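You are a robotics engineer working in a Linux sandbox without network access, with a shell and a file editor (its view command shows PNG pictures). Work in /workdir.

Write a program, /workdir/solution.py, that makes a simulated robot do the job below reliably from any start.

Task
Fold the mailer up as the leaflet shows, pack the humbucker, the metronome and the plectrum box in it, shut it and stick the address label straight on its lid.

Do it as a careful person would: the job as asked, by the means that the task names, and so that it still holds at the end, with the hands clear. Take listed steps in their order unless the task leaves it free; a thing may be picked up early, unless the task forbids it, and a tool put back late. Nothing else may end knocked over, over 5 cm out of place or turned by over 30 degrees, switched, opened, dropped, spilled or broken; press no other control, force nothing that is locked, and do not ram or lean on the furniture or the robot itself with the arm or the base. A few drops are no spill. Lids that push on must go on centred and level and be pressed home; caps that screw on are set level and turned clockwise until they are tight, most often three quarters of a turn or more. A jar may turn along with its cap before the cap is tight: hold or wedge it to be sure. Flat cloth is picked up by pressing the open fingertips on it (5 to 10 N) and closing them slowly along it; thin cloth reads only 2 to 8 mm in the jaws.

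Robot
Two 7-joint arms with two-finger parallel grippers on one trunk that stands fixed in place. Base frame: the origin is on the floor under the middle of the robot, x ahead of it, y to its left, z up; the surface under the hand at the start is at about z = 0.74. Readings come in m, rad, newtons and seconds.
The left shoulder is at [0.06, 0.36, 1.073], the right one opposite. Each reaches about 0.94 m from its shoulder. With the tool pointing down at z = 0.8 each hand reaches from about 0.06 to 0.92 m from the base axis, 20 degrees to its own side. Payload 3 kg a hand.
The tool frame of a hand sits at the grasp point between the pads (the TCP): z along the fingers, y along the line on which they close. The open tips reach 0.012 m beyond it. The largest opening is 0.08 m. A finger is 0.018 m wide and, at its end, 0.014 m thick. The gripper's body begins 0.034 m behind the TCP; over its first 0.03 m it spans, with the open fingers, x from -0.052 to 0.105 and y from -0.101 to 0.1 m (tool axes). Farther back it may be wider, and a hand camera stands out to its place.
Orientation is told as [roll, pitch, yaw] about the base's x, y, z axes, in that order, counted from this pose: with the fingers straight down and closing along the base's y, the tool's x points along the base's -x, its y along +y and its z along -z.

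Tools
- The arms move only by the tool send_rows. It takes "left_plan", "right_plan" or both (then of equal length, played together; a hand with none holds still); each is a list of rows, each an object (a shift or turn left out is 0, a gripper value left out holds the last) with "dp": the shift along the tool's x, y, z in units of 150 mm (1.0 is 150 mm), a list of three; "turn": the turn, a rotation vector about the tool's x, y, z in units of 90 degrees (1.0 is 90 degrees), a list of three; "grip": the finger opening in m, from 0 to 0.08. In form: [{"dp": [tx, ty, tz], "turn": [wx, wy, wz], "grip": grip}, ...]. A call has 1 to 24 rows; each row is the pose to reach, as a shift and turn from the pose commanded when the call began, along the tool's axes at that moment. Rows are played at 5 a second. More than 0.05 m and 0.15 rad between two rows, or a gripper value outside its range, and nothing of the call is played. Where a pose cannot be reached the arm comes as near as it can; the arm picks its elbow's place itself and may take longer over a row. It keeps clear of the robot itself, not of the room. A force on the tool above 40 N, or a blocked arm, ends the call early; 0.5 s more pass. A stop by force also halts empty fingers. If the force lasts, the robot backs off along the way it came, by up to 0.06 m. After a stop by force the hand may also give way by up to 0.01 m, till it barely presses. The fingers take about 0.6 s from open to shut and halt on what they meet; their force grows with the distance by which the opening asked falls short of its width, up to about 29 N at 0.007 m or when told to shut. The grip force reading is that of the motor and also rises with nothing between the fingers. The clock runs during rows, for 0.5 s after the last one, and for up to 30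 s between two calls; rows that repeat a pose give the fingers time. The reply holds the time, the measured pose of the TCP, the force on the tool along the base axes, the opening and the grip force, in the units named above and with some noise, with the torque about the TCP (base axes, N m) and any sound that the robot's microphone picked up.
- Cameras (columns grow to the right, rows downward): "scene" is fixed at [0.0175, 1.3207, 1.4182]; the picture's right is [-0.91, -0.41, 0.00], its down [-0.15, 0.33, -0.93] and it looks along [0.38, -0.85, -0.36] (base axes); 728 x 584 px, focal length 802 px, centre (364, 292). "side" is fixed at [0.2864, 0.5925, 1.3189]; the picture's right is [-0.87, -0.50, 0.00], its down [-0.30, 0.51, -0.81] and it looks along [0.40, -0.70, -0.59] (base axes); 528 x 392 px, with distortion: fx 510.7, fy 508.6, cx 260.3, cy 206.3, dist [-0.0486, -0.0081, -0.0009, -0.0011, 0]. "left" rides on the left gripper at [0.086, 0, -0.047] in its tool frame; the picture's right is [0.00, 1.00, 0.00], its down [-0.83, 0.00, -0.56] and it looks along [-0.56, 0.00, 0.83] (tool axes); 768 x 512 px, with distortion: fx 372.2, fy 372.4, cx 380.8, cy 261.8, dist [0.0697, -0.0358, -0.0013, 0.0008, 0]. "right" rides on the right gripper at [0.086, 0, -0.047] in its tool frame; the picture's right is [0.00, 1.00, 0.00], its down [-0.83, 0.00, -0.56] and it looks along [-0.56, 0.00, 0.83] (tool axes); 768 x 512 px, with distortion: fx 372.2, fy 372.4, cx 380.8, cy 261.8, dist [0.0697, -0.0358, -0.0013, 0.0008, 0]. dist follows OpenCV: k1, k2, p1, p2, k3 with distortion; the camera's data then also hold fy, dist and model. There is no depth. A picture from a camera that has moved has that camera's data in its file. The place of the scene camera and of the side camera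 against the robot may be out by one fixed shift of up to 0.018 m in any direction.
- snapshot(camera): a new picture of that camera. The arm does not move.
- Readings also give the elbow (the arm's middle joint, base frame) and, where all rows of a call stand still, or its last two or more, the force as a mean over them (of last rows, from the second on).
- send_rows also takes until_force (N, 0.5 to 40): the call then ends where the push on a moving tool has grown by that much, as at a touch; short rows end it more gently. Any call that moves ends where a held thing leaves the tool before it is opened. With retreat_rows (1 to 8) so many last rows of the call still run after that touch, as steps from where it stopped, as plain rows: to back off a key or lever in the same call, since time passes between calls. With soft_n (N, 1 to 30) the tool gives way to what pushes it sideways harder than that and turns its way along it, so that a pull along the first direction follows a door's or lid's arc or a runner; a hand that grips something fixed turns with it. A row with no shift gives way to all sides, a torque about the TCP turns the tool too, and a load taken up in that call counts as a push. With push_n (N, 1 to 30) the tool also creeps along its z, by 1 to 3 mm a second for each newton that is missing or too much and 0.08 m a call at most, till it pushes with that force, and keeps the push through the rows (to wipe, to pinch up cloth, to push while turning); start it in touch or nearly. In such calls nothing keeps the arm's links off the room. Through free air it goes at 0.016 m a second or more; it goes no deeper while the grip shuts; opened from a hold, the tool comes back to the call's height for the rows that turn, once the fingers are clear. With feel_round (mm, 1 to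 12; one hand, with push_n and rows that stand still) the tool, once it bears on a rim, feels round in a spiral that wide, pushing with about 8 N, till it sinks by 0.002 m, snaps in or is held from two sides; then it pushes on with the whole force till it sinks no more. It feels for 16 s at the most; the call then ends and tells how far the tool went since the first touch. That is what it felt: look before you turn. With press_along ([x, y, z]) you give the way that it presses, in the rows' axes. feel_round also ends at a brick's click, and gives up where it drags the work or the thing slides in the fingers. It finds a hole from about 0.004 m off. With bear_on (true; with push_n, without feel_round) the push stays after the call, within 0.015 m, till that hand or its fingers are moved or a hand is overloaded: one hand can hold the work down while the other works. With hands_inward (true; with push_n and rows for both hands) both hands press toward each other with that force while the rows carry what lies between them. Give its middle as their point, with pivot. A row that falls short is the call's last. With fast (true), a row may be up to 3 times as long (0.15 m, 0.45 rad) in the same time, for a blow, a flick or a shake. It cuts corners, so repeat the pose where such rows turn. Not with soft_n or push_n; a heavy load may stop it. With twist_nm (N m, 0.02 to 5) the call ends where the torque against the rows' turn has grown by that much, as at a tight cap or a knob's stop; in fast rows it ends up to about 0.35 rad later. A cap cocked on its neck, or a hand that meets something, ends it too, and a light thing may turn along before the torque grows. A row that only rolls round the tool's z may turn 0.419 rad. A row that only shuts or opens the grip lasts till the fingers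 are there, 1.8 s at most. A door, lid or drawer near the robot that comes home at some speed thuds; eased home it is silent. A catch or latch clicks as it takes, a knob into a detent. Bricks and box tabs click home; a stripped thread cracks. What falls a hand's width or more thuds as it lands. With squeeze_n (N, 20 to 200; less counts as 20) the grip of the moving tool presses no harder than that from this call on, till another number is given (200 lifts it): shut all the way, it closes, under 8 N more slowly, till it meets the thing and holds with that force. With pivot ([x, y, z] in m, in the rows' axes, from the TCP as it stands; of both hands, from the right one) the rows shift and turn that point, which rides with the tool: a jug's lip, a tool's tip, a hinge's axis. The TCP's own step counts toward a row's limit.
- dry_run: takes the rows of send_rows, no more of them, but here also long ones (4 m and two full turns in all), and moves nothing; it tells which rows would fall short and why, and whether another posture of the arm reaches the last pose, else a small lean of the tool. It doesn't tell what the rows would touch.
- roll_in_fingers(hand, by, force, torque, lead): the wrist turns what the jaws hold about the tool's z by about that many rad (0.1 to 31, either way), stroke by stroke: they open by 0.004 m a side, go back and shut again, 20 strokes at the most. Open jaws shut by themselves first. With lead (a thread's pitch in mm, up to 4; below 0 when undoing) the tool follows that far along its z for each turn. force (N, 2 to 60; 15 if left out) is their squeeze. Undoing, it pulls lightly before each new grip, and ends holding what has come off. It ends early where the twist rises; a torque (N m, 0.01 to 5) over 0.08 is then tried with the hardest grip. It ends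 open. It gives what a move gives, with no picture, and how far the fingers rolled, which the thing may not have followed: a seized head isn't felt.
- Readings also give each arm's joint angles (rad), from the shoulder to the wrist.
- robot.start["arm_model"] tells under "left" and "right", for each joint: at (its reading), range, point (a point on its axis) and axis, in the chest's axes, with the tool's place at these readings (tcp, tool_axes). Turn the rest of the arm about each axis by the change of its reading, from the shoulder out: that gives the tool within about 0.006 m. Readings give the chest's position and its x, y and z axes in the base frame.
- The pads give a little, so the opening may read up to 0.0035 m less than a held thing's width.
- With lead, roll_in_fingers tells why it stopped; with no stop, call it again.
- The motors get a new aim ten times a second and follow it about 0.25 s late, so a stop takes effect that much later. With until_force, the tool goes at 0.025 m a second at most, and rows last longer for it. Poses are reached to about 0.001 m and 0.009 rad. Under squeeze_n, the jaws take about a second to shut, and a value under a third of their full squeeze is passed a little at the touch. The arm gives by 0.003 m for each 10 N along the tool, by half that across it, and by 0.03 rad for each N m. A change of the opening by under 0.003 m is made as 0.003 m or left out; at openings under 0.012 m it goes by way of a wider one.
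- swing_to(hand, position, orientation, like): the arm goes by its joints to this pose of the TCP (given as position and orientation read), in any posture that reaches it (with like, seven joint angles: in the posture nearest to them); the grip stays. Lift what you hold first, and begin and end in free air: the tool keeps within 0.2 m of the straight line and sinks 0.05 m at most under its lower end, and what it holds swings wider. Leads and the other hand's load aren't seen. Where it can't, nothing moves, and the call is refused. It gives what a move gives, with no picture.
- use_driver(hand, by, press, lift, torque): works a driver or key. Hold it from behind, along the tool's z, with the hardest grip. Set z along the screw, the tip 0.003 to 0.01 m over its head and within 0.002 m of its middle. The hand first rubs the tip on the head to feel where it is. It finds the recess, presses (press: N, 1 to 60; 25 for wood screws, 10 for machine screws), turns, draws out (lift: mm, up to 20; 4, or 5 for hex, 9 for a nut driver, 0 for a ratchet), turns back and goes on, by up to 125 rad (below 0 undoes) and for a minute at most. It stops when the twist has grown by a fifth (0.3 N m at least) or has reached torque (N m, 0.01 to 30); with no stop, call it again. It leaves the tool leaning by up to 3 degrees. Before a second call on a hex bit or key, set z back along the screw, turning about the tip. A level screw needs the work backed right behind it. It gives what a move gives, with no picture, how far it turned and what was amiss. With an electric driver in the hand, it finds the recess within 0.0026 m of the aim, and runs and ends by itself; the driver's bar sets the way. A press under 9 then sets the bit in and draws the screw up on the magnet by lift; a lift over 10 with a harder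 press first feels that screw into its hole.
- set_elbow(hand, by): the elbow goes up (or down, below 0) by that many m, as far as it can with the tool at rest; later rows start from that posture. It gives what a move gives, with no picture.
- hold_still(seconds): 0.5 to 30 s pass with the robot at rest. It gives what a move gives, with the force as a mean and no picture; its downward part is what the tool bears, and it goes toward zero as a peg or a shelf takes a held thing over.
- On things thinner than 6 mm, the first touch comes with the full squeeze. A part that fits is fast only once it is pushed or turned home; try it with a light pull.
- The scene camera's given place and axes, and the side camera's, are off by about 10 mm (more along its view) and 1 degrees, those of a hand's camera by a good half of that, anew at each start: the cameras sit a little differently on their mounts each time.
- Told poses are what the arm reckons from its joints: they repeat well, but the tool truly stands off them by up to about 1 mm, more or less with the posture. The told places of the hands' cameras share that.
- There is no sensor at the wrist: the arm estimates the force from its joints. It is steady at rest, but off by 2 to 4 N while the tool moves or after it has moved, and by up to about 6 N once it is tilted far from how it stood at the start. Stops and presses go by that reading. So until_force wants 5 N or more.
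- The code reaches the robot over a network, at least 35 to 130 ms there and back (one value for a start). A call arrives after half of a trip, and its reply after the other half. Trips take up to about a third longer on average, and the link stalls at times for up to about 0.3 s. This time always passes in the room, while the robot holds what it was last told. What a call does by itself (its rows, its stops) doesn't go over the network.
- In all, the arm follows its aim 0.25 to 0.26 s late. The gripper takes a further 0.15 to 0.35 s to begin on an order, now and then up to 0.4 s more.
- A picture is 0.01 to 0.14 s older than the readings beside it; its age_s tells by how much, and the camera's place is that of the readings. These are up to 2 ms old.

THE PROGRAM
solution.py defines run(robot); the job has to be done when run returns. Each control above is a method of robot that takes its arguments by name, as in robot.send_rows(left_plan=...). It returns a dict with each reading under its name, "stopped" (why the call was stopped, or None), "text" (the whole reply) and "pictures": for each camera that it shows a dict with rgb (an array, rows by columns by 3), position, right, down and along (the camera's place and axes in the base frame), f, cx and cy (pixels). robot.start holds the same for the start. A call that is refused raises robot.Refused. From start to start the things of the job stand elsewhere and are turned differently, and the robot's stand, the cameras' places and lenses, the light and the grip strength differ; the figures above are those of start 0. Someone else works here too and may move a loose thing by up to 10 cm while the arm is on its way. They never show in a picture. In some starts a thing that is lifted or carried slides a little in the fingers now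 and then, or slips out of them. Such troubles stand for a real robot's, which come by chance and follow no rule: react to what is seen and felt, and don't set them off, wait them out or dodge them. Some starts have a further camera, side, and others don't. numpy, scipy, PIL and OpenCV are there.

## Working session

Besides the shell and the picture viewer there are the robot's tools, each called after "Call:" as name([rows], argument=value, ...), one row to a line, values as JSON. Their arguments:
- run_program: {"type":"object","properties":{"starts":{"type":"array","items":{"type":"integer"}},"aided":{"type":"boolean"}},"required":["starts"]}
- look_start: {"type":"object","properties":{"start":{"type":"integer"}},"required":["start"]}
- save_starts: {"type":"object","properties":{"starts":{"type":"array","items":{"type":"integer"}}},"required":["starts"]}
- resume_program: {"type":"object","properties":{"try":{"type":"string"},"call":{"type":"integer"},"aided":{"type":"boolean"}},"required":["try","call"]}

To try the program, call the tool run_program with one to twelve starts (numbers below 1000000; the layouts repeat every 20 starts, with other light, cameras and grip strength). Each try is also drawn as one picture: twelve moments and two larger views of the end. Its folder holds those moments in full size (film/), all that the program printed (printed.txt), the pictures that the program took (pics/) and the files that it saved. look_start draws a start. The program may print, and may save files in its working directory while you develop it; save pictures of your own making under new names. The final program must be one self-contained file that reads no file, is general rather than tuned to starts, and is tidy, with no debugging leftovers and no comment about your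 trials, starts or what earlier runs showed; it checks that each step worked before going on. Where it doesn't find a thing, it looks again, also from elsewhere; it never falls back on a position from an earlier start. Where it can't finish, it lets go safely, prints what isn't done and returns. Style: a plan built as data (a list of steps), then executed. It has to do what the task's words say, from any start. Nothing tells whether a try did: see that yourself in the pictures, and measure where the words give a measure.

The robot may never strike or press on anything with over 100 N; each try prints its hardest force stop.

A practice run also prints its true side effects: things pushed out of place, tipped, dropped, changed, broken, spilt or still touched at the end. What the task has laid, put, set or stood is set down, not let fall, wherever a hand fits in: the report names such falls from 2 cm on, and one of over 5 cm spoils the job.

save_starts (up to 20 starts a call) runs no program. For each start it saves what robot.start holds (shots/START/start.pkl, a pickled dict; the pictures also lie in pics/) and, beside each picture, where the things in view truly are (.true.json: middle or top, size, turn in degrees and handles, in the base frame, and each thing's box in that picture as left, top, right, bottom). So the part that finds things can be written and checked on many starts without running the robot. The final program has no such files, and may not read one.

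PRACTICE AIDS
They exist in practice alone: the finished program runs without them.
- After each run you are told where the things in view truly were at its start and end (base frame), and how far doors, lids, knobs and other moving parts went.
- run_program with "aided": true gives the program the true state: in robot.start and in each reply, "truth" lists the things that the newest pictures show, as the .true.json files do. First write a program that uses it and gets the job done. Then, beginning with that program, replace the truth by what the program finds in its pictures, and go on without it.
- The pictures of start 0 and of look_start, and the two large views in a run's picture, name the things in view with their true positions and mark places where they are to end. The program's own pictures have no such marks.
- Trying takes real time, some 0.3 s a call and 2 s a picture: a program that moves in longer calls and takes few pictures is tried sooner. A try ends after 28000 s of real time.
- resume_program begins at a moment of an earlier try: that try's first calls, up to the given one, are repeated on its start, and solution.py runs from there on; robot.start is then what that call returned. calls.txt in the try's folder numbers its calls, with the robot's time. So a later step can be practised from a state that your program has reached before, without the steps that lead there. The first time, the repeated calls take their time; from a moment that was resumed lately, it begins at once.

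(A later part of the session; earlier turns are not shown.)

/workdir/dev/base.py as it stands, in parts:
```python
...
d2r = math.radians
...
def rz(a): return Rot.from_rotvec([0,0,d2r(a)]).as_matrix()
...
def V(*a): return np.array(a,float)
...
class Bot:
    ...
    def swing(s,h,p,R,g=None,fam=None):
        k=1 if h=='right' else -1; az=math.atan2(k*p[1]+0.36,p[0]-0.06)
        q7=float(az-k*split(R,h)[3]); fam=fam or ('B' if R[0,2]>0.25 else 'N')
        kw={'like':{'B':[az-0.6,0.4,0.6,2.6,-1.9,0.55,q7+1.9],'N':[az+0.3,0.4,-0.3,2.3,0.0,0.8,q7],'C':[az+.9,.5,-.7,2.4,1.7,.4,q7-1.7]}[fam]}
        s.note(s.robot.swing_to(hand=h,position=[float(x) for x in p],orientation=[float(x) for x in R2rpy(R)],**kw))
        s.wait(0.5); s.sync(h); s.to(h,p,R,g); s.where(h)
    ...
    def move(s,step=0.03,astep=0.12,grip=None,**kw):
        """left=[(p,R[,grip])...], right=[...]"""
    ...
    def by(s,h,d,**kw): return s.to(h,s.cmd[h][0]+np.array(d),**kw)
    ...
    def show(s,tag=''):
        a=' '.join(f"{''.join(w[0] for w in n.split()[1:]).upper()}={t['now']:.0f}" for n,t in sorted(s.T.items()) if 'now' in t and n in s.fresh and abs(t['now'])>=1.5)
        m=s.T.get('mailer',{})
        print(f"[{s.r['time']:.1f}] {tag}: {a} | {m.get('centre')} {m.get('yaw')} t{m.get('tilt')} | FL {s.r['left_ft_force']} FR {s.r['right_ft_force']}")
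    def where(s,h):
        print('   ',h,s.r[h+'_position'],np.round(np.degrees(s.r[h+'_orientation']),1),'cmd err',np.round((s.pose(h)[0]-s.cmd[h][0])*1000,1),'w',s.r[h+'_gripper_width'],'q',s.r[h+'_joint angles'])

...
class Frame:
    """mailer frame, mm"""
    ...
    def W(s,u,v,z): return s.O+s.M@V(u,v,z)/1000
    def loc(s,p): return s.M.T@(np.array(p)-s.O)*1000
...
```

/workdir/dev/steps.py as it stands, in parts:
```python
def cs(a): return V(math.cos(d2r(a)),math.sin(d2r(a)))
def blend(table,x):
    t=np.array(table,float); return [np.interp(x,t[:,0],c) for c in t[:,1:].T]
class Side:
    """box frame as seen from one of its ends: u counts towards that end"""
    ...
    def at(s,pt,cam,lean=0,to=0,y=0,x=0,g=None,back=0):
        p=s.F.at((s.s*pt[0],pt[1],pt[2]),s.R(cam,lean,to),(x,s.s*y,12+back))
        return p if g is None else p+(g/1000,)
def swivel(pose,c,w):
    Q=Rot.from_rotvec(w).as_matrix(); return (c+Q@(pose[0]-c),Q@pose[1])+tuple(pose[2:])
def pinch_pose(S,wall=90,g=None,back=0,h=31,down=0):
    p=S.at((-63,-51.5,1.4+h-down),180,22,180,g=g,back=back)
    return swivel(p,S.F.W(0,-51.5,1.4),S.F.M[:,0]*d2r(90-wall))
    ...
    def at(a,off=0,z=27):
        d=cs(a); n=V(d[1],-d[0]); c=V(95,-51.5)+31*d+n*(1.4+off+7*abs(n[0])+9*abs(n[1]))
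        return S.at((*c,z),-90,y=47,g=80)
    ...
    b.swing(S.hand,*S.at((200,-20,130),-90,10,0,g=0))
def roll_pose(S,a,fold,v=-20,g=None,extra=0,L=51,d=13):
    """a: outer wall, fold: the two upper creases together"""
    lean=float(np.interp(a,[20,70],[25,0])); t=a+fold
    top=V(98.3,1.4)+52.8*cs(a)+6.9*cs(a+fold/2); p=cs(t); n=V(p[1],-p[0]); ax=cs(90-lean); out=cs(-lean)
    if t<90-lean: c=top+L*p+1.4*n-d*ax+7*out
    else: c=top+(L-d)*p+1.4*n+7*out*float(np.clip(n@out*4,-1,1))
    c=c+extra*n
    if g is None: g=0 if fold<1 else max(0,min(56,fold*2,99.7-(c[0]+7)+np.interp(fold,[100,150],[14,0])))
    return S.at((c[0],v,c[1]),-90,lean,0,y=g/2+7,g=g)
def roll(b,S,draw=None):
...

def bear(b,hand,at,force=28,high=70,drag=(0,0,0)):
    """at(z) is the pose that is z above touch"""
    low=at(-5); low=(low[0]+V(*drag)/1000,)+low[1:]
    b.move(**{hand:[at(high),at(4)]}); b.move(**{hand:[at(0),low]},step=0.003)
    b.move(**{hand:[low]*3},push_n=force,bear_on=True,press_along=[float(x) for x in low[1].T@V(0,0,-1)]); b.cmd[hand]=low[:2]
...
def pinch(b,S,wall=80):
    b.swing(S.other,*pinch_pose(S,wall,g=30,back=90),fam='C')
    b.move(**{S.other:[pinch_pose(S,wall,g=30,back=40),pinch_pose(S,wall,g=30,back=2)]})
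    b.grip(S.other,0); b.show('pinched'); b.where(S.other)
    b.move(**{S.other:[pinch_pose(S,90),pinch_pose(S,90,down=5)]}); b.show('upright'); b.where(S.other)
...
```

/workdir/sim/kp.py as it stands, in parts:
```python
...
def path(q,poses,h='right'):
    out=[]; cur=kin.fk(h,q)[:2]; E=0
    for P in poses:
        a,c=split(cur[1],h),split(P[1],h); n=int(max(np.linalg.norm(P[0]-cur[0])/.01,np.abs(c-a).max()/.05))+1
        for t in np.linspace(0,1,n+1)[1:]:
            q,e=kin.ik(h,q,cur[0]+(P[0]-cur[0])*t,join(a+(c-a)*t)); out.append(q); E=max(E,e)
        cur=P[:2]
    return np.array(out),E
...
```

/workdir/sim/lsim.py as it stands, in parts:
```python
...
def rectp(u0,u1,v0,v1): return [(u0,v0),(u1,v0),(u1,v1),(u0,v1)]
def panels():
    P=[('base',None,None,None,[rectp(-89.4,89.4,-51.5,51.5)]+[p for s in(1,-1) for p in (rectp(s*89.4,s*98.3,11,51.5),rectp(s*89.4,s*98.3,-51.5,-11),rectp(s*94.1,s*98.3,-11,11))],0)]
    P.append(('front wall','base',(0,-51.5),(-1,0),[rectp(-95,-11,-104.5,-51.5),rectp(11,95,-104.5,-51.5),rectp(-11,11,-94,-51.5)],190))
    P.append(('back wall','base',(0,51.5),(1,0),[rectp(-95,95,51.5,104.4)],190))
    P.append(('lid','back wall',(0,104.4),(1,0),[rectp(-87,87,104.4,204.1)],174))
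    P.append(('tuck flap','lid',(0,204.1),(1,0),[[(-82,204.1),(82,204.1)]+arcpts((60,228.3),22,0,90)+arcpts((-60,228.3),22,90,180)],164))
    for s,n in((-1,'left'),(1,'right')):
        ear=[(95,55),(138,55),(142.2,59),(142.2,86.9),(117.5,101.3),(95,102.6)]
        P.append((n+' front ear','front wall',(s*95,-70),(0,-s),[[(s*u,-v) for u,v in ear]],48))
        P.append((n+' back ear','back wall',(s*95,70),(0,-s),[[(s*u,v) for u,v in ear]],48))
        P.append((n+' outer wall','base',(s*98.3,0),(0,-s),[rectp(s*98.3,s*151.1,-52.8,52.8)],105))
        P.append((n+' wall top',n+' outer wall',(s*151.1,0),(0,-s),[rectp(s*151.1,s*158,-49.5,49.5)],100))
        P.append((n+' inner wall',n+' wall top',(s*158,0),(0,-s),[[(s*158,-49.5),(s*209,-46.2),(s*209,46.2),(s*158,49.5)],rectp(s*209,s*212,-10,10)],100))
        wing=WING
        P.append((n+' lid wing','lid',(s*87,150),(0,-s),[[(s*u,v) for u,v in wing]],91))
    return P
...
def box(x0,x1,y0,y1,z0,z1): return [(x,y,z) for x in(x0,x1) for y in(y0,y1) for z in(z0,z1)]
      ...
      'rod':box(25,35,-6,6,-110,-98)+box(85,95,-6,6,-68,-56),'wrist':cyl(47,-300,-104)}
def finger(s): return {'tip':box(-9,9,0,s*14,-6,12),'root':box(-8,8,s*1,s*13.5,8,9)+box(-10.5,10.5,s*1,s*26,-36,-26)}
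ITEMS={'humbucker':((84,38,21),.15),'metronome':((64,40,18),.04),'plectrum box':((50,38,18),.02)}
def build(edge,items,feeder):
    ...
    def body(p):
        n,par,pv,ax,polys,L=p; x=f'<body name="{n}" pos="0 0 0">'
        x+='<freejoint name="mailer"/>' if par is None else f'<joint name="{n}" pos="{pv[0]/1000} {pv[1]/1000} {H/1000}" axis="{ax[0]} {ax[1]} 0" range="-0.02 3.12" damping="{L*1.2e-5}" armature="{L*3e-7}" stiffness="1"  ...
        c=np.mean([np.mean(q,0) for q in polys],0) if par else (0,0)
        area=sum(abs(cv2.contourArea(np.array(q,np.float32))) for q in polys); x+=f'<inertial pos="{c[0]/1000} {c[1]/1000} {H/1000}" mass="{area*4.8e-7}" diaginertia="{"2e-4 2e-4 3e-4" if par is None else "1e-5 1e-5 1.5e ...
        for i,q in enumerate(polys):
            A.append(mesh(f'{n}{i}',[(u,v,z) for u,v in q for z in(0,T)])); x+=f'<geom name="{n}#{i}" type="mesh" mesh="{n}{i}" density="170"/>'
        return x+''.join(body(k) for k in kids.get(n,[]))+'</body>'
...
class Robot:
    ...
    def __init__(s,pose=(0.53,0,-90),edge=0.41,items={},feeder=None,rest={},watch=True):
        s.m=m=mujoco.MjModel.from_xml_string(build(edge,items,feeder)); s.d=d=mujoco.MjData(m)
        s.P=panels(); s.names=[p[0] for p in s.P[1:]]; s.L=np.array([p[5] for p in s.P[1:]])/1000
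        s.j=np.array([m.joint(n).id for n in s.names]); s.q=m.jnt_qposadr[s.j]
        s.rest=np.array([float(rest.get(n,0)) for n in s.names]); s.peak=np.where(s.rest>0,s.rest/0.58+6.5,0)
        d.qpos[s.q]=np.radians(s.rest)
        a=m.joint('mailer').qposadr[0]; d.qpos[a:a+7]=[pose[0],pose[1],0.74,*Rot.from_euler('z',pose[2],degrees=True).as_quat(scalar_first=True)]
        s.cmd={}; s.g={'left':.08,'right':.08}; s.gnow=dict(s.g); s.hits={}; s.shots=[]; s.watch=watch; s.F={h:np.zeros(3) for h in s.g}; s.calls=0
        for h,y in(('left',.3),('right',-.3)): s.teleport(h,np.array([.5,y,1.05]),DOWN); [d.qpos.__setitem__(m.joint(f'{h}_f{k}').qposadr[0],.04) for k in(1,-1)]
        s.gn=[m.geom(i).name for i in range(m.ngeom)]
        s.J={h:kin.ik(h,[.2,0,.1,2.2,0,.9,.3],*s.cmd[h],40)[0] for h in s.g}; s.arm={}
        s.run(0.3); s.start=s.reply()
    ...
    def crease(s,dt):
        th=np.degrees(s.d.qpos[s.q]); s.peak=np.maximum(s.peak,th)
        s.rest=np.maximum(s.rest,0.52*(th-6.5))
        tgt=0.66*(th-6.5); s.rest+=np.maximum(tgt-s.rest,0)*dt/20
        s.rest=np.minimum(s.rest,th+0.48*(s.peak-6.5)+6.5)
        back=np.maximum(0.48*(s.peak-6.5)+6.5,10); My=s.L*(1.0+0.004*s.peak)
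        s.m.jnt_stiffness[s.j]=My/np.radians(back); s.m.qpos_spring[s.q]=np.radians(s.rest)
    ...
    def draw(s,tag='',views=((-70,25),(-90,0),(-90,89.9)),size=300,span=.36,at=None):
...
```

View /workdir/v/a.png

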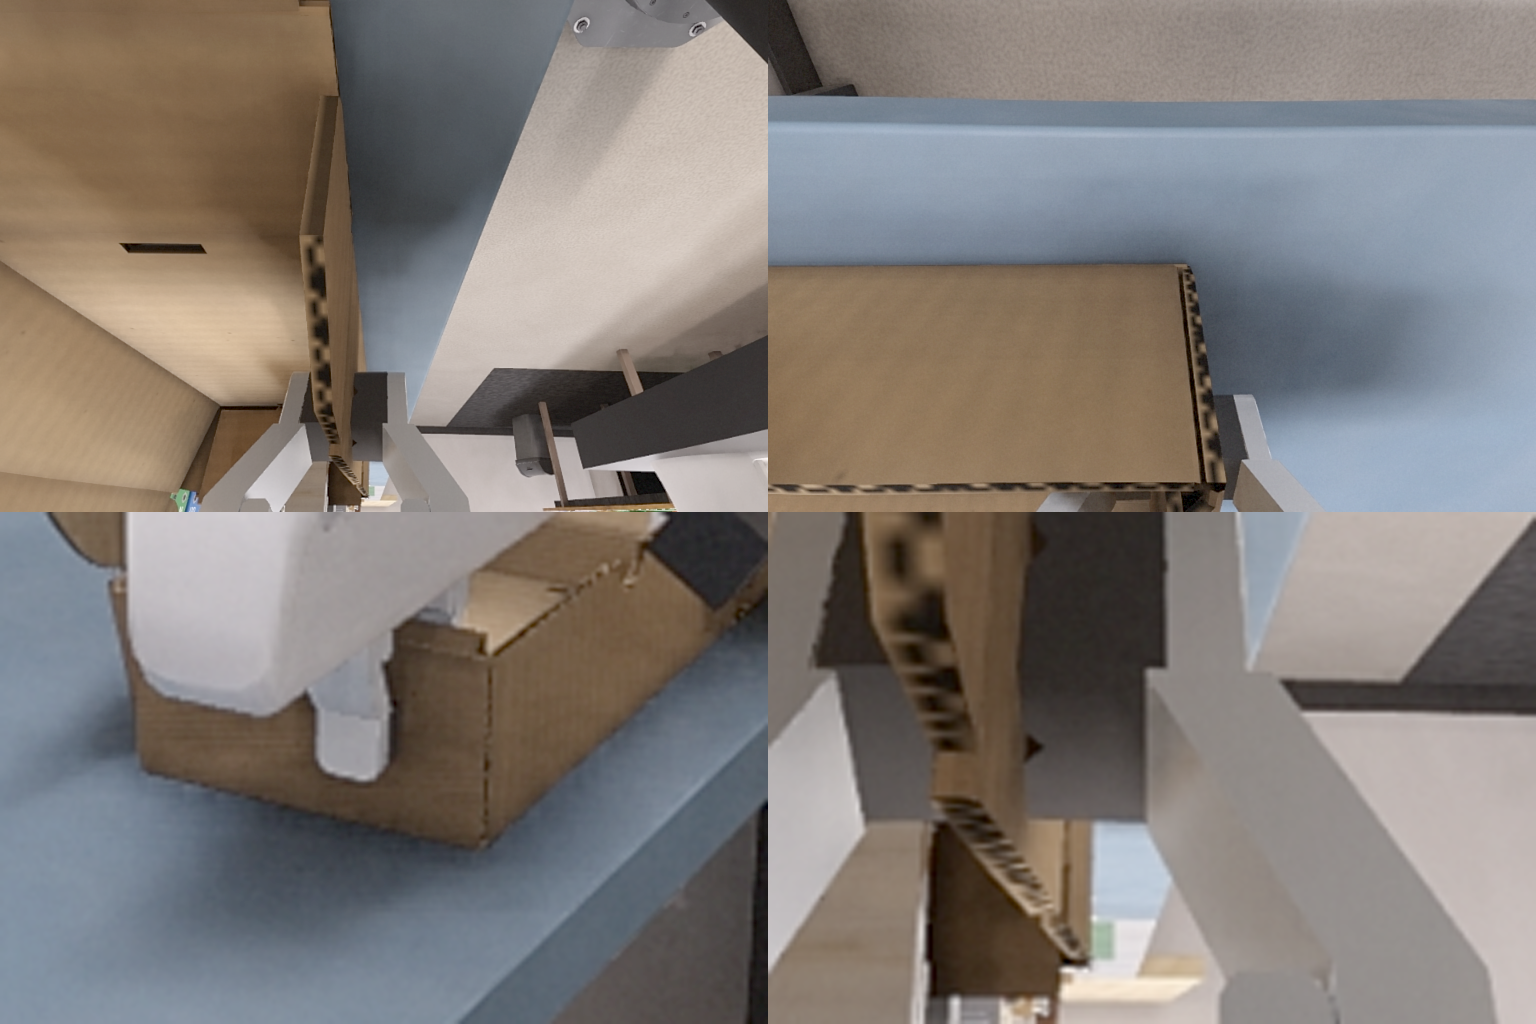

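```bash
cd /workdir; python - <<'E'
s=open('sim/lsim.py').read()
s=s.replace('''range="-0.02 3.12" damping''','''range="-0.02 {2.09 if 'inner' in n or 'top' in n else 2.38 if 'wall' in n else 3.12}" damping''')
s=s.replace("P.append((n+' wall top',n+' outer wall',(s*151.1,0),(0,-s),[rectp(s*151.1,s*158,-49.5,49.5)],100))","P.append((n+' wall top',n+' outer wall',(s*151.1,0),(0,-s),[rectp(s*151.1,s*158,-49.5,49.5)],55))")
s=s.replace("rectp(s*209,s*212,-10,10)],100))","rectp(s*209,s*212,-10,10)],55))")
s=s.replace("def finger(s): return {'tip':box(-9,9,0,s*14,-6,12),'root':box(-8,8,s*1,s*13.5,8,9)+box(-10.5,10.5,s*1,s*26,-36,-26)}","def finger(s): return {'tip':box(-9,9,0,s*14,-6,12),'root':box(-8,8,s*7,s*13.5,8,9)+box(-10.5,10.5,s*12,s*26,-36,-26)}")
s=s.replace("tgt=0.66*(th-6.5); s.rest+=np.maximum(tgt-s.rest,0)*dt/20","tgt=0.625*(th-6.5); s.rest+=np.maximum(tgt-s.rest,0)*min(1,dt/3)")
s=s.replace("s.rest/0.58+6.5","s.rest/0.625+6.5")
open('sim/lsim.py','w').write(s)
E
cat > sim/t8.py <<'E'
import sys,time; sys.path.insert(0,'/workdir/sim'); import lsim
exec(open('/workdir/dev/base.py').read()); exec(open('/workdir/dev/steps.py').read())
for bw in(74,79,83,87):
    r=lsim.Robot((0.535,0.02,-90),edge=0.45,rest={'front wall':80,'back wall':bw,'lid':8,'left front ear':87,'left back ear':84},watch=False); F=Frame(V(.535,0.02,.74),rz(-90)); b=Bot(r); t0=time.time()
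    S=Side(F,-1); print('BW',bw)
    pinch(b,S); b.swing(S.hand,*S.at((200,-20,130),-90,10,0,g=0)); roll(b,S)
E
python sim/t8.py 2>&1 | grep -E 'BW [0-9]|lifted|up:|fold|open|done' | cut -c1-200
```

```text
BW 74
[11.8] lifted: BW=73 FW=90 LBE=84 LFE=87 LIW=13 LOW=10 LWT=25 L=8 | [0.5354, 0.0192, 0.7415] -90.1 t0 | FL [-0.6, 1.3, -0.2] FR [-1.1, -2.4, 14.2]
[13.3] up: BW=73 FW=90 LBE=84 LFE=87 LIW=4 LOW=3 LWT=16 L=8 | [0.5351, 0.0193, 0.7415] -90.0 t0 | FL [0.0, 0.0, 0.0] FR [1.8, -2.6, 12.9]
[14.3] fold 60: BW=73 FW=90 LBE=84 LFE=87 LIW=4 LOW=3 LWT=16 L=8 | [0.5349, 0.0194, 0.7415] -90.0 t0 | FL [0.0, 0.0, 0.0] FR [-0.8, -2.5, 10.9]
[15.4] fold 100: BW=73 FW=90 LBE=84 LFE=87 LIW=4 LOW=3 LWT=16 L=8 | [0.5348, 0.0195, 0.7415] -89.9 t0 | FL [0.0, 0.0, 0.0] FR [-0.9, -2.3, 10.4]
[16.4] fold 140: BW=73 FW=90 LBE=84 LFE=87 LIW=4 LOW=3 LWT=16 L=8 | [0.5348, 0.0195, 0.7415] -89.9 t0 | FL [0.0, 0.0, 0.0] FR [-1.1, -1.6, 11.7]
[17.5] fold 165: BW=73 FW=90 LBE=84 LFE=87 LIW=4 LOW=3 LWT=16 L=8 | [0.5348, 0.0196, 0.7415] -89.9 t0 | FL [0.0, 0.0, 0.0] FR [-0.8, -1.9, 9.7]
[18.5] fold 180: BW=73 FW=90 LBE=84 LFE=87 LIW=4 LOW=3 LWT=16 L=8 | [0.5347, 0.0196, 0.7415] -89.9 t0 | FL [0.0, 0.0, 0.0] FR [-1.1, -1.4, 10.9]
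[19.0] open: BW=73 FW=90 LBE=84 LFE=87 LIW=4 LOW=3 LWT=16 L=8 | [0.5347, 0.0196, 0.7415] -89.9 t0 | FL [0.0, 0.0, 0.0] FR [-1.1, -1.6, 9.5]
[19.9] side done: BW=73 FW=90 LBE=84 LFE=87 LIW=4 LOW=3 LWT=16 L=8 | [0.5347, 0.0196, 0.7415] -89.9 t0 | FL [0.0, 0.0, 0.0] FR [-1.1, -1.2, 10.4]
BW 79
[11.8] lifted: BW=78 FW=90 LBE=84 LFE=87 LIW=13 LOW=10 LWT=25 L=8 | [0.5354, 0.0192, 0.7415] -90.1 t0 | FL [0.6, 1.3, -0.2] FR [-0.9, -3.5, 12.1]
[13.3] up: BW=78 FW=90 LBE=84 LFE=87 LIW=4 LOW=3 LWT=16 L=8 | [0.5351, 0.0193, 0.7415] -90.0 t0 | FL [0.0, 0.0, 0.0] FR [-1.1, -2.5, 13.1]
[14.3] fold 60: BW=78 FW=90 LBE=84 LFE=87 LIW=4 LOW=3 LWT=16 L=8 | [0.5349, 0.0194, 0.7415] -90.0 t0 | FL [0.0, 0.0, 0.0] FR [-1.1, -2.1, 12.8]
[15.4] fold 100: BW=78 FW=90 LBE=84 LFE=87 LIW=4 LOW=3 LWT=16 L=8 | [0.5348, 0.0195, 0.7415] -90.0 t0 | FL [0.0, 0.0, 0.0] FR [-1.1, -2.0, 12.3]
[16.4] fold 140: BW=78 FW=90 LBE=84 LFE=87 LIW=4 LOW=3 LWT=16 L=8 | [0.5348, 0.0195, 0.7415] -89.9 t0 | FL [0.0, 0.0, 0.0] FR [-0.8, -2.4, 9.8]
[17.5] fold 165: BW=78 FW=90 LBE=84 LFE=87 LIW=4 LOW=3 LWT=16 L=8 | [0.5348, 0.0196, 0.7415] -89.9 t0 | FL [0.0, 0.0, 0.0] FR [-1.1, -1.5, 11.3]
[18.5] fold 180: BW=78 FW=90 LBE=84 LFE=87 LIW=4 LOW=3 LWT=16 L=8 | [0.5347, 0.0196, 0.7415] -89.9 t0 | FL [0.0, 0.0, 0.0] FR [-1.2, -1.4, 10.9]
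[19.0] open: BW=78 FW=90 LBE=84 LFE=87 LIW=4 LOW=3 LWT=16 L=8 | [0.5347, 0.0196, 0.7415] -89.9 t0 | FL [0.0, 0.0, 0.0] FR [-1.1, -1.3, 10.7]
[19.9] side done: BW=78 FW=90 LBE=84 LFE=87 LIW=4 LOW=3 LWT=16 L=8 | [0.5347, 0.0196, 0.7415] -89.9 t0 | FL [0.0, 0.0, 0.0] FR [-1.1, -1.2, 10.5]
BW 83
[11.8] lifted: BW=83 FW=90 LBE=84 LFE=87 LIW=13 LOW=10 LWT=25 L=8 | [0.5354, 0.0192, 0.7415] -90.1 t0 | FL [0.6, 1.2, -0.2] FR [-0.9, -3.5, 12.1]
[13.3] up: BW=83 FW=90 LBE=84 LFE=87 LIW=4 LOW=3 LWT=16 L=8 | [0.5351, 0.0193, 0.7415] -90.0 t0 | FL [0.0, 0.0, 0.0] FR [-1.1, -2.1, 13.6]
[14.3] fold 60: BW=83 FW=90 LBE=84 LFE=87 LIW=4 LOW=3 LWT=16 L=8 | [0.5349, 0.0194, 0.7415] -90.0 t0 | FL [0.0, 0.0, 0.0] FR [-1.1, -2.1, 13.0]
[15.4] fold 100: BW=83 FW=90 LBE=84 LFE=87 LIW=4 LOW=3 LWT=16 L=8 | [0.5348, 0.0195, 0.7415] -90.0 t0 | FL [0.0, 0.0, 0.0] FR [-1.1, -1.9, 12.2]
[16.4] fold 140: BW=83 FW=90 LBE=84 LFE=87 LIW=4 LOW=3 LWT=16 L=8 | [0.5348, 0.0195, 0.7415] -89.9 t0 | FL [0.0, 0.0, 0.0] FR [-1.1, -1.6, 11.7]
[17.5] fold 165: BW=83 FW=90 LBE=84 LFE=87 LIW=4 LOW=3 LWT=16 L=8 | [0.5348, 0.0196, 0.7415] -89.9 t0 | FL [0.0, 0.0, 0.0] FR [-1.1, -1.5, 11.5]
[18.5] fold 180: BW=83 FW=90 LBE=84 LFE=87 LIW=4 LOW=3 LWT=16 L=8 | [0.5347, 0.0196, 0.7415] -89.9 t0 | FL [0.0, 0.0, 0.0] FR [-1.1, -0.8, 10.7]
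[19.0] open: BW=83 FW=90 LBE=84 LFE=87 LIW=4 LOW=3 LWT=16 L=8 | [0.5347, 0.0196, 0.7415] -89.9 t0 | FL [0.0, 0.0, 0.0] FR [-1.2, -1.2, 11.0]
[19.9] side done: BW=83 FW=90 LBE=84 LFE=87 LIW=4 LOW=3 LWT=16 L=8 | [0.5347, 0.0196, 0.7415] -89.9 t0 | FL [0.0, 0.0, 0.0] FR [-0.8, -1.6, 8.7]
BW 87
[11.8] lifted: BW=86 FW=90 LBE=84 LFE=87 LIW=13 LOW=10 LWT=25 L=8 | [0.5354, 0.0192, 0.7415] -90.1 t0 | FL [-0.6, 1.3, -0.2] FR [-1.0, -2.6, 15.1]
[13.3] up: BW=86 FW=90 LBE=84 LFE=87 LIW=3 LOW=3 LWT=16 L=8 | [0.5351, 0.0193, 0.7415] -90.0 t0 | FL [0.0, 0.0, 0.0] FR [-1.1, -2.5, 13.5]
[14.3] fold 60: BW=86 FW=90 LBE=84 LFE=87 LIW=3 LOW=3 LWT=16 L=8 | [0.5349, 0.0194, 0.7415] -90.0 t0 | FL [0.0, 0.0, 0.0] FR [-1.1, -2.2, 12.8]
[15.4] fold 100: BW=86 FW=90 LBE=84 LFE=87 LIW=3 LOW=3 LWT=16 L=8 | [0.5348, 0.0195, 0.7415] -89.9 t0 | FL [0.0, 0.0, 0.0] FR [-1.1, -2.1, 12.4]
[16.4] fold 140: BW=86 FW=90 LBE=84 LFE=87 LIW=3 LOW=3 LWT=16 L=8 | [0.5348, 0.0195, 0.7415] -89.9 t0 | FL [0.0, 0.0, 0.0] FR [-1.1, -1.7, 12.0]
[17.5] fold 165: BW=86 FW=90 LBE=84 LFE=87 LIW=3 LOW=3 LWT=16 L=8 | [0.5348, 0.0196, 0.7415] -89.9 t0 | FL [0.0, 0.0, 0.0] FR [8.1, -1.4, 16.4]
[18.5] fold 180: BW=86 FW=90 LBE=84 LFE=87 LIW=3 LOW=3 LWT=16 L=8 | [0.5348, 0.0196, 0.7415] -89.9 t0 | FL [0.0, 0.0, 0.0] FR [-1.3, -1.3, 11.5]
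[19.0] open: BW=86 FW=90 LBE=84 LFE=87 LIW=3 LOW=3 LWT=16 L=8 | [0.5347, 0.0196, 0.7415] -89.9 t0 | FL [0.0, 0.0, 0.0] FR [-1.3, -1.4, 11.1]
[19.9] side done: BW=86 FW=90 LBE=84 LFE=87 LIW=3 LOW=3 LWT=16 L=8 | [0.5347, 0.0196, 0.7415] -89.9 t0 | FL [0.0, 0.0, 0.0] FR [-1.2, -1.1, 10.8]
```

```bash
cd /workdir; python - <<'E'
s=open('dev/steps.py').read()
a=s.index('def roll_pose'); b=s.index('def bear')
s=s[:a]+'''ROLL=[(0,4,8,6,25,0),(1,8,20,14,25,0),(2,30,27,15,15,0),(3,62,38,16,0,0),(4,77,58,16,0,30),(5,88,70,26,0,50),(6,89,65,70,0,44),(7,90,62,100,0,22),(8,90,68,110,0,12)]
def roll_pose(S,k,v=-20,g=None,extra=0,L=51,d=16):
    ow,wt,iw,lean,gg=blend(ROLL,k); t=ow+wt+iw; g=gg if g is None else g
    top=V(98.3,1.4)+52.8*cs(ow)+6.9*cs(ow+wt); p=cs(t); n=V(p[1],-p[0]); ax=cs(90-lean); out=cs(-lean)
    if t<90-lean: c=top+L*p+1.4*n-(d+4)*ax+7*out
    else: c=top+(L-d)*p+1.4*n+7*out*float(np.clip(n@out*4,-1,1))
    return S.at((c[0],v,max(c[1],9)),-90,lean,0,y=g/2+7,g=g)
def roll(b,S,draw=None,far=212,tip=6):
    F=S.F; held=pinch_pose(S); pivot=F.W(-S.s*far,0,0)
    tipped=swivel(pinch_pose(S,85),pivot,-S.s*F.M[:,1]*d2r(tip))
    start=roll_pose(S,0); away=(start[0]+F.M@V(S.s*0.022,0,0),)+start[1:]
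    b.move(**{S.other:[tipped],S.hand:[(away[0]+V(0,0,0.08),)+away[1:]]}); b.show('tipped')
    b.move(**{S.hand:[away]}); draw and draw('under')
    b.move(**{S.other:[tipped,tipped,tipped,held,pinch_pose(S,down=5)],S.hand:[roll_pose(S,k) for k in(0,.5,1,1.3,1.3)]},step=0.008); b.show('lifted')
    for k0,k1 in((1.3,3),(3,4),(4,5),(5,6),(6,7),(7,8)):
        b.move(**{S.hand:[roll_pose(S,k) for k in np.linspace(k0,k1,4)[1:]]}); b.show(f'fold {k1}'); draw and draw(f'f{k1}')
def seat(b,S):
    p,R,_=roll_pose(S,8); print(S.F.loc(p)); p=S.F.W(S.s*94.8,-20,21)
    b.move(**{S.hand:[(p,R,0.011)]},step=0.003); b.show('seated'); b.where(S.hand)
    b.move(**{S.hand:[(p,R,0.03)]}); b.show('open')
    b.by(S.hand,[0,0,0.08]); b.show('side done')

'''+s[b:]
open('dev/steps.py','w').write(s)
E
sed -i 's/roll(b,S)$/roll(b,S); seat(b,S)/' sim/t8.py; python sim/t8.py 2>&1 | grep -E 'BW [0-9]|tipped|lifted|up:|fold|open|done|seat|^\[-' | cut -c1-200
```

```text
BW 74
[8.9] tipped: BW=73 FW=79 LBE=84 LFE=87 L=8 ROW=2 | [0.5352, 0.0189, 0.7581] -90.1 t7 | FL [0.0, 0.0, 0.0] FR [0.1, -0.1, -0.1]
[12.0] lifted: BW=73 FW=90 LBE=84 LFE=87 LIW=13 LOW=10 LWT=33 L=8 | [0.5358, 0.0193, 0.7415] -90.4 t0 | FL [-0.5, 1.1, -0.3] FR [-1.0, -1.5, 14.6]
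[13.3] fold 3: BW=73 FW=90 LBE=84 LFE=87 LIW=7 LOW=8 LWT=30 L=8 | [0.5354, 0.0194, 0.7415] -90.2 t0 | FL [0.0, 0.0, 0.0] FR [-1.1, -0.9, 13.8]
[14.1] fold 4: BW=73 FW=90 LBE=84 LFE=87 LIW=6 LOW=7 LWT=27 L=8 | [0.5353, 0.0195, 0.7415] -90.2 t0 | FL [0.0, 0.0, 0.0] FR [-0.8, -1.3, 11.2]
[15.0] fold 5: BW=73 FW=90 LBE=84 LFE=87 LIW=6 LOW=7 LWT=28 L=8 | [0.5351, 0.0196, 0.7415] -90.1 t0 | FL [0.0, 0.0, 0.0] FR [-0.8, -1.4, 10.5]
[15.8] fold 6: BW=73 FW=90 LBE=84 LFE=87 LIW=6 LOW=7 LWT=28 L=8 | [0.535, 0.0197, 0.7415] -90.0 t0 | FL [0.0, 0.0, 0.0] FR [-1.1, -0.5, 12.1]
[16.7] fold 7: BW=73 FW=90 LBE=84 LFE=87 LIW=6 LOW=7 LWT=28 L=8 | [0.5349, 0.0198, 0.7415] -90.0 t0 | FL [0.0, 0.0, 0.0] FR [-1.1, -0.2, 11.9]
[17.5] fold 8: BW=73 FW=90 LBE=84 LFE=87 LIW=6 LOW=7 LWT=28 L=8 | [0.5348, 0.0198, 0.7415] -90.0 t0 | FL [0.0, 0.0, 0.0] FR [-1.2, -0.6, 11.2]
[-95.2818 -20.      33.855 ]
[18.8] seated: BW=73 FW=90 LBE=84 LFE=87 LIW=6 LOW=7 LWT=28 L=8 | [0.5347, 0.0198, 0.7415] -89.9 t0 | FL [0.0, 0.0, 0.0] FR [-1.2, -0.5, 10.7]
[19.3] open: BW=73 FW=90 LBE=84 LFE=87 LIW=6 LOW=7 LWT=28 L=8 | [0.5347, 0.0198, 0.7415] -89.9 t0 | FL [0.0, 0.0, 0.0] FR [-1.1, -0.5, 10.8]
[20.1] side done: BW=73 FW=90 LBE=84 LFE=87 LIW=6 LOW=7 LWT=28 L=8 | [0.5347, 0.0199, 0.7415] -89.9 t0 | FL [0.0, 0.0, 0.0] FR [-1.2, -0.3, 10.6]
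BW 79
[8.9] tipped: BW=78 FW=79 LBE=84 LFE=87 L=8 ROW=2 | [0.5351, 0.019, 0.7582] -90.0 t7 | FL [0.0, 0.0, 0.0] FR [0.1, -0.1, -0.2]
[12.0] lifted: BW=79 FW=90 LBE=84 LFE=87 LIW=13 LOW=10 LWT=33 L=8 | [0.5357, 0.0193, 0.7415] -90.4 t0 | FL [0.5, 1.2, -0.3] FR [-0.9, -2.2, 12.5]
[13.3] fold 3: BW=79 FW=90 LBE=84 LFE=87 LIW=7 LOW=8 LWT=30 L=8 | [0.5354, 0.0195, 0.7415] -90.2 t0 | FL [0.0, 0.0, 0.0] FR [-1.0, -1.1, 12.4]
[14.1] fold 4: BW=78 FW=90 LBE=84 LFE=87 LIW=6 LOW=8 LWT=28 L=8 | [0.5352, 0.0195, 0.7415] -90.2 t0 | FL [0.0, 0.0, 0.0] FR [-1.1, -1.7, 12.9]
[15.0] fold 5: BW=78 FW=90 LBE=84 LFE=87 LIW=6 LOW=8 LWT=28 L=8 | [0.5351, 0.0196, 0.7415] -90.1 t0 | FL [0.0, 0.0, 0.0] FR [-1.1, -1.3, 12.6]
[15.8] fold 6: BW=78 FW=90 LBE=84 LFE=87 LIW=6 LOW=8 LWT=28 L=8 | [0.535, 0.0197, 0.7415] -90.0 t0 | FL [0.0, 0.0, 0.0] FR [-1.1, -0.7, 12.5]
[16.7] fold 7: BW=78 FW=90 LBE=84 LFE=87 LIW=6 LOW=8 LWT=28 L=8 | [0.5349, 0.0197, 0.7415] -90.0 t0 | FL [0.0, 0.0, 0.0] FR [-0.9, -1.5, 10.2]
[17.5] fold 8: BW=78 FW=90 LBE=84 LFE=87 LIW=6 LOW=8 LWT=28 L=8 | [0.5348, 0.0198, 0.7415] -90.0 t0 | FL [0.0, 0.0, 0.0] FR [-1.1, -0.6, 11.6]
[-95.2818 -20.      33.855 ]
[18.8] seated: BW=78 FW=90 LBE=84 LFE=87 LIW=6 LOW=8 LWT=28 L=8 | [0.5347, 0.0198, 0.7415] -89.9 t0 | FL [0.0, 0.0, 0.0] FR [-1.1, -0.6, 10.9]
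[19.3] open: BW=78 FW=90 LBE=84 LFE=87 LIW=6 LOW=8 LWT=28 L=8 | [0.5347, 0.0198, 0.7415] -89.9 t0 | FL [0.0, 0.0, 0.0] FR [-1.2, -0.6, 11.1]
[20.1] side done: BW=78 FW=90 LBE=84 LFE=87 LIW=6 LOW=8 LWT=28 L=8 | [0.5347, 0.0198, 0.7415] -89.9 t0 | FL [0.0, 0.0, 0.0] FR [-1.1, -0.4, 10.6]
BW 83
[8.9] tipped: BW=82 FW=80 LBE=84 LFE=87 L=8 ROW=2 | [0.5351, 0.019, 0.7582] -90.1 t7 | FL [0.0, 0.0, 0.0] FR [0.1, -0.1, -0.2]
[12.0] lifted: BW=83 FW=90 LBE=84 LFE=87 LIW=13 LOW=10 LWT=33 L=8 | [0.5357, 0.0193, 0.7415] -90.4 t0 | FL [-0.5, 1.1, -0.3] FR [-1.1, -1.4, 15.3]
[13.3] fold 3: BW=83 FW=90 LBE=84 LFE=87 LIW=7 LOW=8 LWT=30 L=8 | [0.5354, 0.0194, 0.7415] -90.2 t0 | FL [0.0, 0.0, 0.0] FR [-1.1, -0.8, 14.5]
[14.1] fold 4: BW=83 FW=90 LBE=84 LFE=87 LIW=6 LOW=8 LWT=27 L=8 | [0.5353, 0.0195, 0.7415] -90.2 t0 | FL [0.0, 0.0, 0.0] FR [-1.2, -1.1, 13.7]
[15.0] fold 5: BW=83 FW=90 LBE=84 LFE=87 LIW=6 LOW=8 LWT=27 L=8 | [0.5351, 0.0196, 0.7415] -90.1 t0 | FL [0.0, 0.0, 0.0] FR [-0.8, -1.7, 11.0]
[15.8] fold 6: BW=83 FW=90 LBE=84 LFE=87 LIW=6 LOW=8 LWT=27 L=8 | [0.535, 0.0197, 0.7415] -90.0 t0 | FL [0.0, 0.0, 0.0] FR [-1.1, -0.3, 12.7]
[16.7] fold 7: BW=83 FW=90 LBE=84 LFE=87 LIW=6 LOW=8 LWT=27 L=8 | [0.5349, 0.0197, 0.7415] -90.0 t0 | FL [0.0, 0.0, 0.0] FR [-0.9, -1.3, 10.4]
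[17.5] fold 8: BW=83 FW=90 LBE=84 LFE=87 LIW=6 LOW=8 LWT=27 L=8 | [0.5348, 0.0198, 0.7415] -90.0 t0 | FL [0.0, 0.0, 0.0] FR [-1.2, -0.6, 12.0]
[-95.2818 -20.      33.855 ]
[18.8] seated: BW=83 FW=90 LBE=84 LFE=87 LIW=6 LOW=8 LWT=27 L=8 | [0.5348, 0.0198, 0.7415] -89.9 t0 | FL [0.0, 0.0, 0.0] FR [-1.2, -0.5, 11.2]
[19.3] open: BW=83 FW=90 LBE=84 LFE=87 LIW=6 LOW=8 LWT=27 L=8 | [0.5347, 0.0198, 0.7415] -89.9 t0 | FL [0.0, 0.0, 0.0] FR [-1.1, -0.4, 11.2]
[20.1] side done: BW=83 FW=90 LBE=84 LFE=87 LIW=6 LOW=8 LWT=27 L=8 | [0.5347, 0.0198, 0.7415] -89.9 t0 | FL [0.0, 0.0, 0.0] FR [-1.1, -0.5, 10.4]
BW 87
[8.9] tipped: BW=87 FW=80 LBE=84 LFE=87 L=8 ROW=2 RWT=2 | [0.5352, 0.019, 0.7582] -90.1 t7 | FL [0.0, 0.0, 0.0] FR [0.1, -0.1, -0.2]
[12.0] lifted: BW=86 FW=90 LBE=84 LFE=87 LIW=13 LOW=10 LWT=33 L=8 | [0.5357, 0.0193, 0.7415] -90.4 t0 | FL [0.5, 1.2, -0.2] FR [-0.8, -2.3, 12.9]
[13.3] fold 3: BW=86 FW=90 LBE=84 LFE=87 LIW=6 LOW=8 LWT=30 L=8 | [0.5354, 0.0194, 0.7415] -90.2 t0 | FL [0.0, 0.0, 0.0] FR [-0.8, -2.1, 11.9]
[14.1] fold 4: BW=86 FW=90 LBE=84 LFE=87 LIW=6 LOW=7 LWT=27 L=8 | [0.5353, 0.0195, 0.7415] -90.1 t0 | FL [0.0, 0.0, 0.0] FR [-0.7, -1.2, 10.9]
[15.0] fold 5: BW=86 FW=90 LBE=84 LFE=87 LIW=6 LOW=7 LWT=28 L=8 | [0.5351, 0.0196, 0.7415] -90.1 t0 | FL [0.0, 0.0, 0.0] FR [-1.1, -1.0, 12.9]
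[15.8] fold 6: BW=86 FW=90 LBE=84 LFE=87 LIW=6 LOW=7 LWT=28 L=8 | [0.535, 0.0197, 0.7415] -90.0 t0 | FL [0.0, 0.0, 0.0] FR [-1.1, -0.8, 12.1]
[16.7] fold 7: BW=86 FW=90 LBE=84 LFE=87 LIW=6 LOW=7 LWT=28 L=8 | [0.5349, 0.0197, 0.7415] -90.0 t0 | FL [0.0, 0.0, 0.0] FR [-1.3, -1.1, 12.0]
[17.5] fold 8: BW=86 FW=90 LBE=84 LFE=87 LIW=6 LOW=7 LWT=28 L=8 | [0.5348, 0.0198, 0.7415] -90.0 t0 | FL [0.0, 0.0, 0.0] FR [-1.2, -0.7, 11.6]
[-95.2818 -20.      33.855 ]
[18.8] seated: BW=86 FW=90 LBE=84 LFE=87 LIW=6 LOW=7 LWT=28 L=8 | [0.5348, 0.0198, 0.7415] -89.9 t0 | FL [0.0, 0.0, 0.0] FR [-1.1, -0.6, 11.1]
[19.3] open: BW=86 FW=90 LBE=84 LFE=87 LIW=6 LOW=7 LWT=28 L=8 | [0.5347, 0.0198, 0.7415] -89.9 t0 | FL [0.0, 0.0, 0.0] FR [-1.2, -0.4, 11.2]
[20.1] side done: BW=86 FW=90 LBE=84 LFE=87 LIW=6 LOW=7 LWT=28 L=8 | [0.5347, 0.0198, 0.7415] -89.9 t0 | FL [0.0, 0.0, 0.0] FR [-1.3, -0.5, 11.0]
```

```bash
cd /workdir; python - <<'E'
s=open('dev/steps.py').read()
a=s.index('ROLL=['); b=s.index('def roll(')
s=s[:a]+'''ROLL=[(0,212,9,25,0),(1,190,26,25,0),(2,164,48,20,0),(3,136,64,10,0),(4,112,74,0,0),(5,92,82,0,15),(6,70,79,0,40),(7,56,66,0,56),(8,52,50,0,56),(9,60,32,0,40),(10,73,22,0,22),(11,82,20,0,12)]
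def roll_pose(S,k,v=-20):
    u,z,lean,g=blend(ROLL,k); return S.at((u,v,z),-90,lean,0,y=g/2+7,g=g)
'''+s[b:]
s=s.replace("""    for k0,k1 in((1.3,3),(3,4),(4,5),(5,6),(6,7),(7,8)):
        b.move(**{S.hand:[roll_pose(S,k) for k in np.linspace(k0,k1,4)[1:]]});""","""    for k1 in range(2,12):
        b.move(**{S.hand:[roll_pose(S,k1)]},step=0.01);""").replace("roll_pose(S,8); print(S.F.loc(p));","roll_pose(S,11);")
open('dev/steps.py','w').write(s)
s=open('sim/lsim.py').read().replace("],55))","],60))"); open('sim/lsim.py','w').write(s)
E
python sim/t8.py 2>&1 | grep -E 'BW [0-9]|tipped|lifted|up:|fold|open|done|seat|^\[-' | cut -c1-200
```

```text
BW 74
[8.9] tipped: BW=73 FW=79 LBE=84 LFE=87 L=8 ROW=2 | [0.5351, 0.0189, 0.7581] -90.1 t7 | FL [0.0, 0.0, 0.0] FR [0.1, -0.1, -0.1]
[12.2] lifted: BW=73 FW=90 LBE=84 LFE=87 LIW=15 LOW=10 LWT=37 L=8 | [0.5359, 0.019, 0.7415] -90.6 t0 | FL [-0.6, 1.3, -0.1] FR [-1.0, -0.5, 14.3]
[13.1] fold 2: BW=73 FW=90 LBE=84 LFE=87 LIW=16 LOW=16 LWT=51 L=8 | [0.5357, 0.0191, 0.7416] -90.5 t0 | FL [-0.3, 1.2, -0.5] FR [-1.0, -1.5, 13.6]
[14.1] fold 3: BW=73 FW=90 LBE=84 LFE=87 LIW=16 LOW=33 LWT=64 L=8 | [0.5357, 0.0192, 0.7415] -90.4 t0 | FL [-0.8, 2.0, 0.3] FR [1.8, -1.9, 12.3]
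[15.0] fold 4: BW=73 FW=90 LBE=84 LFE=87 LIW=16 LOW=51 LWT=66 L=8 | [0.5355, 0.0192, 0.7415] -90.3 t0 | FL [-0.2, 1.8, 0.6] FR [-1.1, -1.3, 13.2]
[15.6] fold 5: BW=73 FW=90 LBE=84 LFE=87 LIW=20 LOW=38 LWT=64 L=8 | [0.5355, 0.0193, 0.7415] -90.3 t0 | FL [-0.5, 0.9, 0.5] FR [-1.1, -1.2, 12.8]
[16.1] fold 6: BW=73 FW=90 LBE=84 LFE=87 LIW=21 LOW=34 LWT=66 L=8 | [0.5355, 0.0193, 0.7415] -90.3 t0 | FL [0.5, 0.9, 0.8] FR [-0.9, -1.9, 10.0]
[16.7] fold 7: BW=73 FW=90 LBE=84 LFE=87 LIW=25 LOW=29 LWT=73 L=8 | [0.5354, 0.0193, 0.7415] -90.3 t0 | FL [-0.4, 0.9, 1.6] FR [1.9, -1.0, 11.2]
[17.4] fold 8: BW=73 FW=90 LBE=84 LFE=87 LIW=47 LOW=22 LWT=77 L=8 | [0.5354, 0.0193, 0.7415] -90.3 t0 | FL [0.7, 0.6, 1.9] FR [2.2, -3.9, 10.5]
[18.0] fold 9: BW=73 FW=90 LBE=89 LFE=90 LIW=40 LOW=16 LWT=103 L=8 | [0.5353, 0.0193, 0.7415] -90.3 t0 | FL [-2.0, 2.7, 8.6] FR [-1.5, -1.5, 12.1]
[18.7] fold 10: BW=74 FW=90 LBE=92 LFE=94 LIW=48 LOW=10 LWT=110 L=8 | [0.5353, 0.0185, 0.7415] -90.4 t0 | FL [-0.7, 1.1, 9.2] FR [2.7, -3.0, 9.9]
[19.1] fold 11: BW=74 FW=90 LBE=91 LFE=92 LIW=45 LOW=6 LWT=113 L=8 | [0.5353, 0.0185, 0.7414] -90.3 t0 | FL [-1.3, 2.7, 16.6] FR [-1.4, -2.9, 10.4]
[20.2] seated: BW=73 FW=90 LBE=84 LFE=94 LIW=68 LOW=9 LWT=115 L=8 | [0.5353, 0.0186, 0.7415] -90.3 t0 | FL [-0.9, -0.2, 3.5] FR [-1.2, -2.9, 10.1]
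[20.7] open: BW=73 FW=90 LBE=84 LFE=93 LIW=70 LOW=5 LWT=113 L=8 | [0.5353, 0.0186, 0.7415] -90.3 t0 | FL [-0.4, -1.1, 2.8] FR [-1.1, -2.7, 9.8]
[21.5] side done: BW=72 FW=90 LBE=89 LFE=94 LIW=74 LOW=21 LWT=108 L=8 | [0.5352, 0.0188, 0.7415] -90.2 t0 | FL [0.0, 0.0, 0.0] FR [-0.7, -2.9, 8.0]
BW 79
[8.9] tipped: BW=78 FW=79 LBE=84 LFE=87 L=8 ROW=2 | [0.5352, 0.019, 0.7582] -90.1 t7 | FL [0.0, 0.0, 0.0] FR [0.1, -0.1, -0.2]
[12.2] lifted: BW=79 FW=90 LBE=84 LFE=87 LIW=15 LOW=10 LWT=37 L=8 | [0.5359, 0.019, 0.7415] -90.5 t0 | FL [-0.6, 1.3, -0.1] FR [-1.0, -2.1, 15.2]
[13.1] fold 2: BW=78 FW=90 LBE=84 LFE=87 LIW=15 LOW=16 LWT=51 L=8 | [0.5357, 0.0192, 0.7416] -90.4 t0 | FL [-0.3, 1.2, -0.5] FR [-1.1, -1.1, 13.8]
[14.1] fold 3: BW=78 FW=90 LBE=84 LFE=87 LIW=16 LOW=33 LWT=64 L=8 | [0.5356, 0.0192, 0.7415] -90.4 t0 | FL [-0.7, 2.0, 0.3] FR [-1.0, -1.4, 13.3]
[15.0] fold 4: BW=78 FW=90 LBE=84 LFE=87 LIW=16 LOW=51 LWT=66 L=8 | [0.5355, 0.0193, 0.7415] -90.3 t0 | FL [-0.3, 1.8, 0.6] FR [-1.1, -0.5, 12.9]
[15.6] fold 5: BW=78 FW=90 LBE=84 LFE=87 LIW=20 LOW=38 LWT=64 L=8 | [0.5355, 0.0193, 0.7415] -90.3 t0 | FL [-0.5, 0.9, 0.5] FR [-1.1, -1.2, 13.1]
[16.1] fold 6: BW=78 FW=90 LBE=84 LFE=87 LIW=21 LOW=34 LWT=66 L=8 | [0.5354, 0.0193, 0.7415] -90.3 t0 | FL [0.5, 0.9, 0.8] FR [-0.9, -2.0, 10.0]
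[16.7] fold 7: BW=78 FW=90 LBE=84 LFE=87 LIW=25 LOW=29 LWT=73 L=8 | [0.5354, 0.0194, 0.7415] -90.2 t0 | FL [-0.3, 0.9, 1.6] FR [-1.1, -1.2, 12.1]
[17.4] fold 8: BW=78 FW=90 LBE=84 LFE=87 LIW=47 LOW=22 LWT=77 L=8 | [0.5353, 0.0194, 0.7415] -90.2 t0 | FL [-0.6, 0.5, 1.9] FR [-1.1, -1.2, 11.7]
[18.0] fold 9: BW=79 FW=90 LBE=89 LFE=90 LIW=40 LOW=16 LWT=103 L=8 | [0.5353, 0.0193, 0.7415] -90.2 t0 | FL [-1.7, 2.8, 8.9] FR [-0.7, -1.2, 11.5]
[18.7] fold 10: BW=79 FW=90 LBE=88 LFE=91 LIW=41 LOW=9 LWT=112 L=8 | [0.5352, 0.0188, 0.7414] -90.3 t0 | FL [-1.5, 6.4, 23.7] FR [-1.2, -2.4, 10.9]
```

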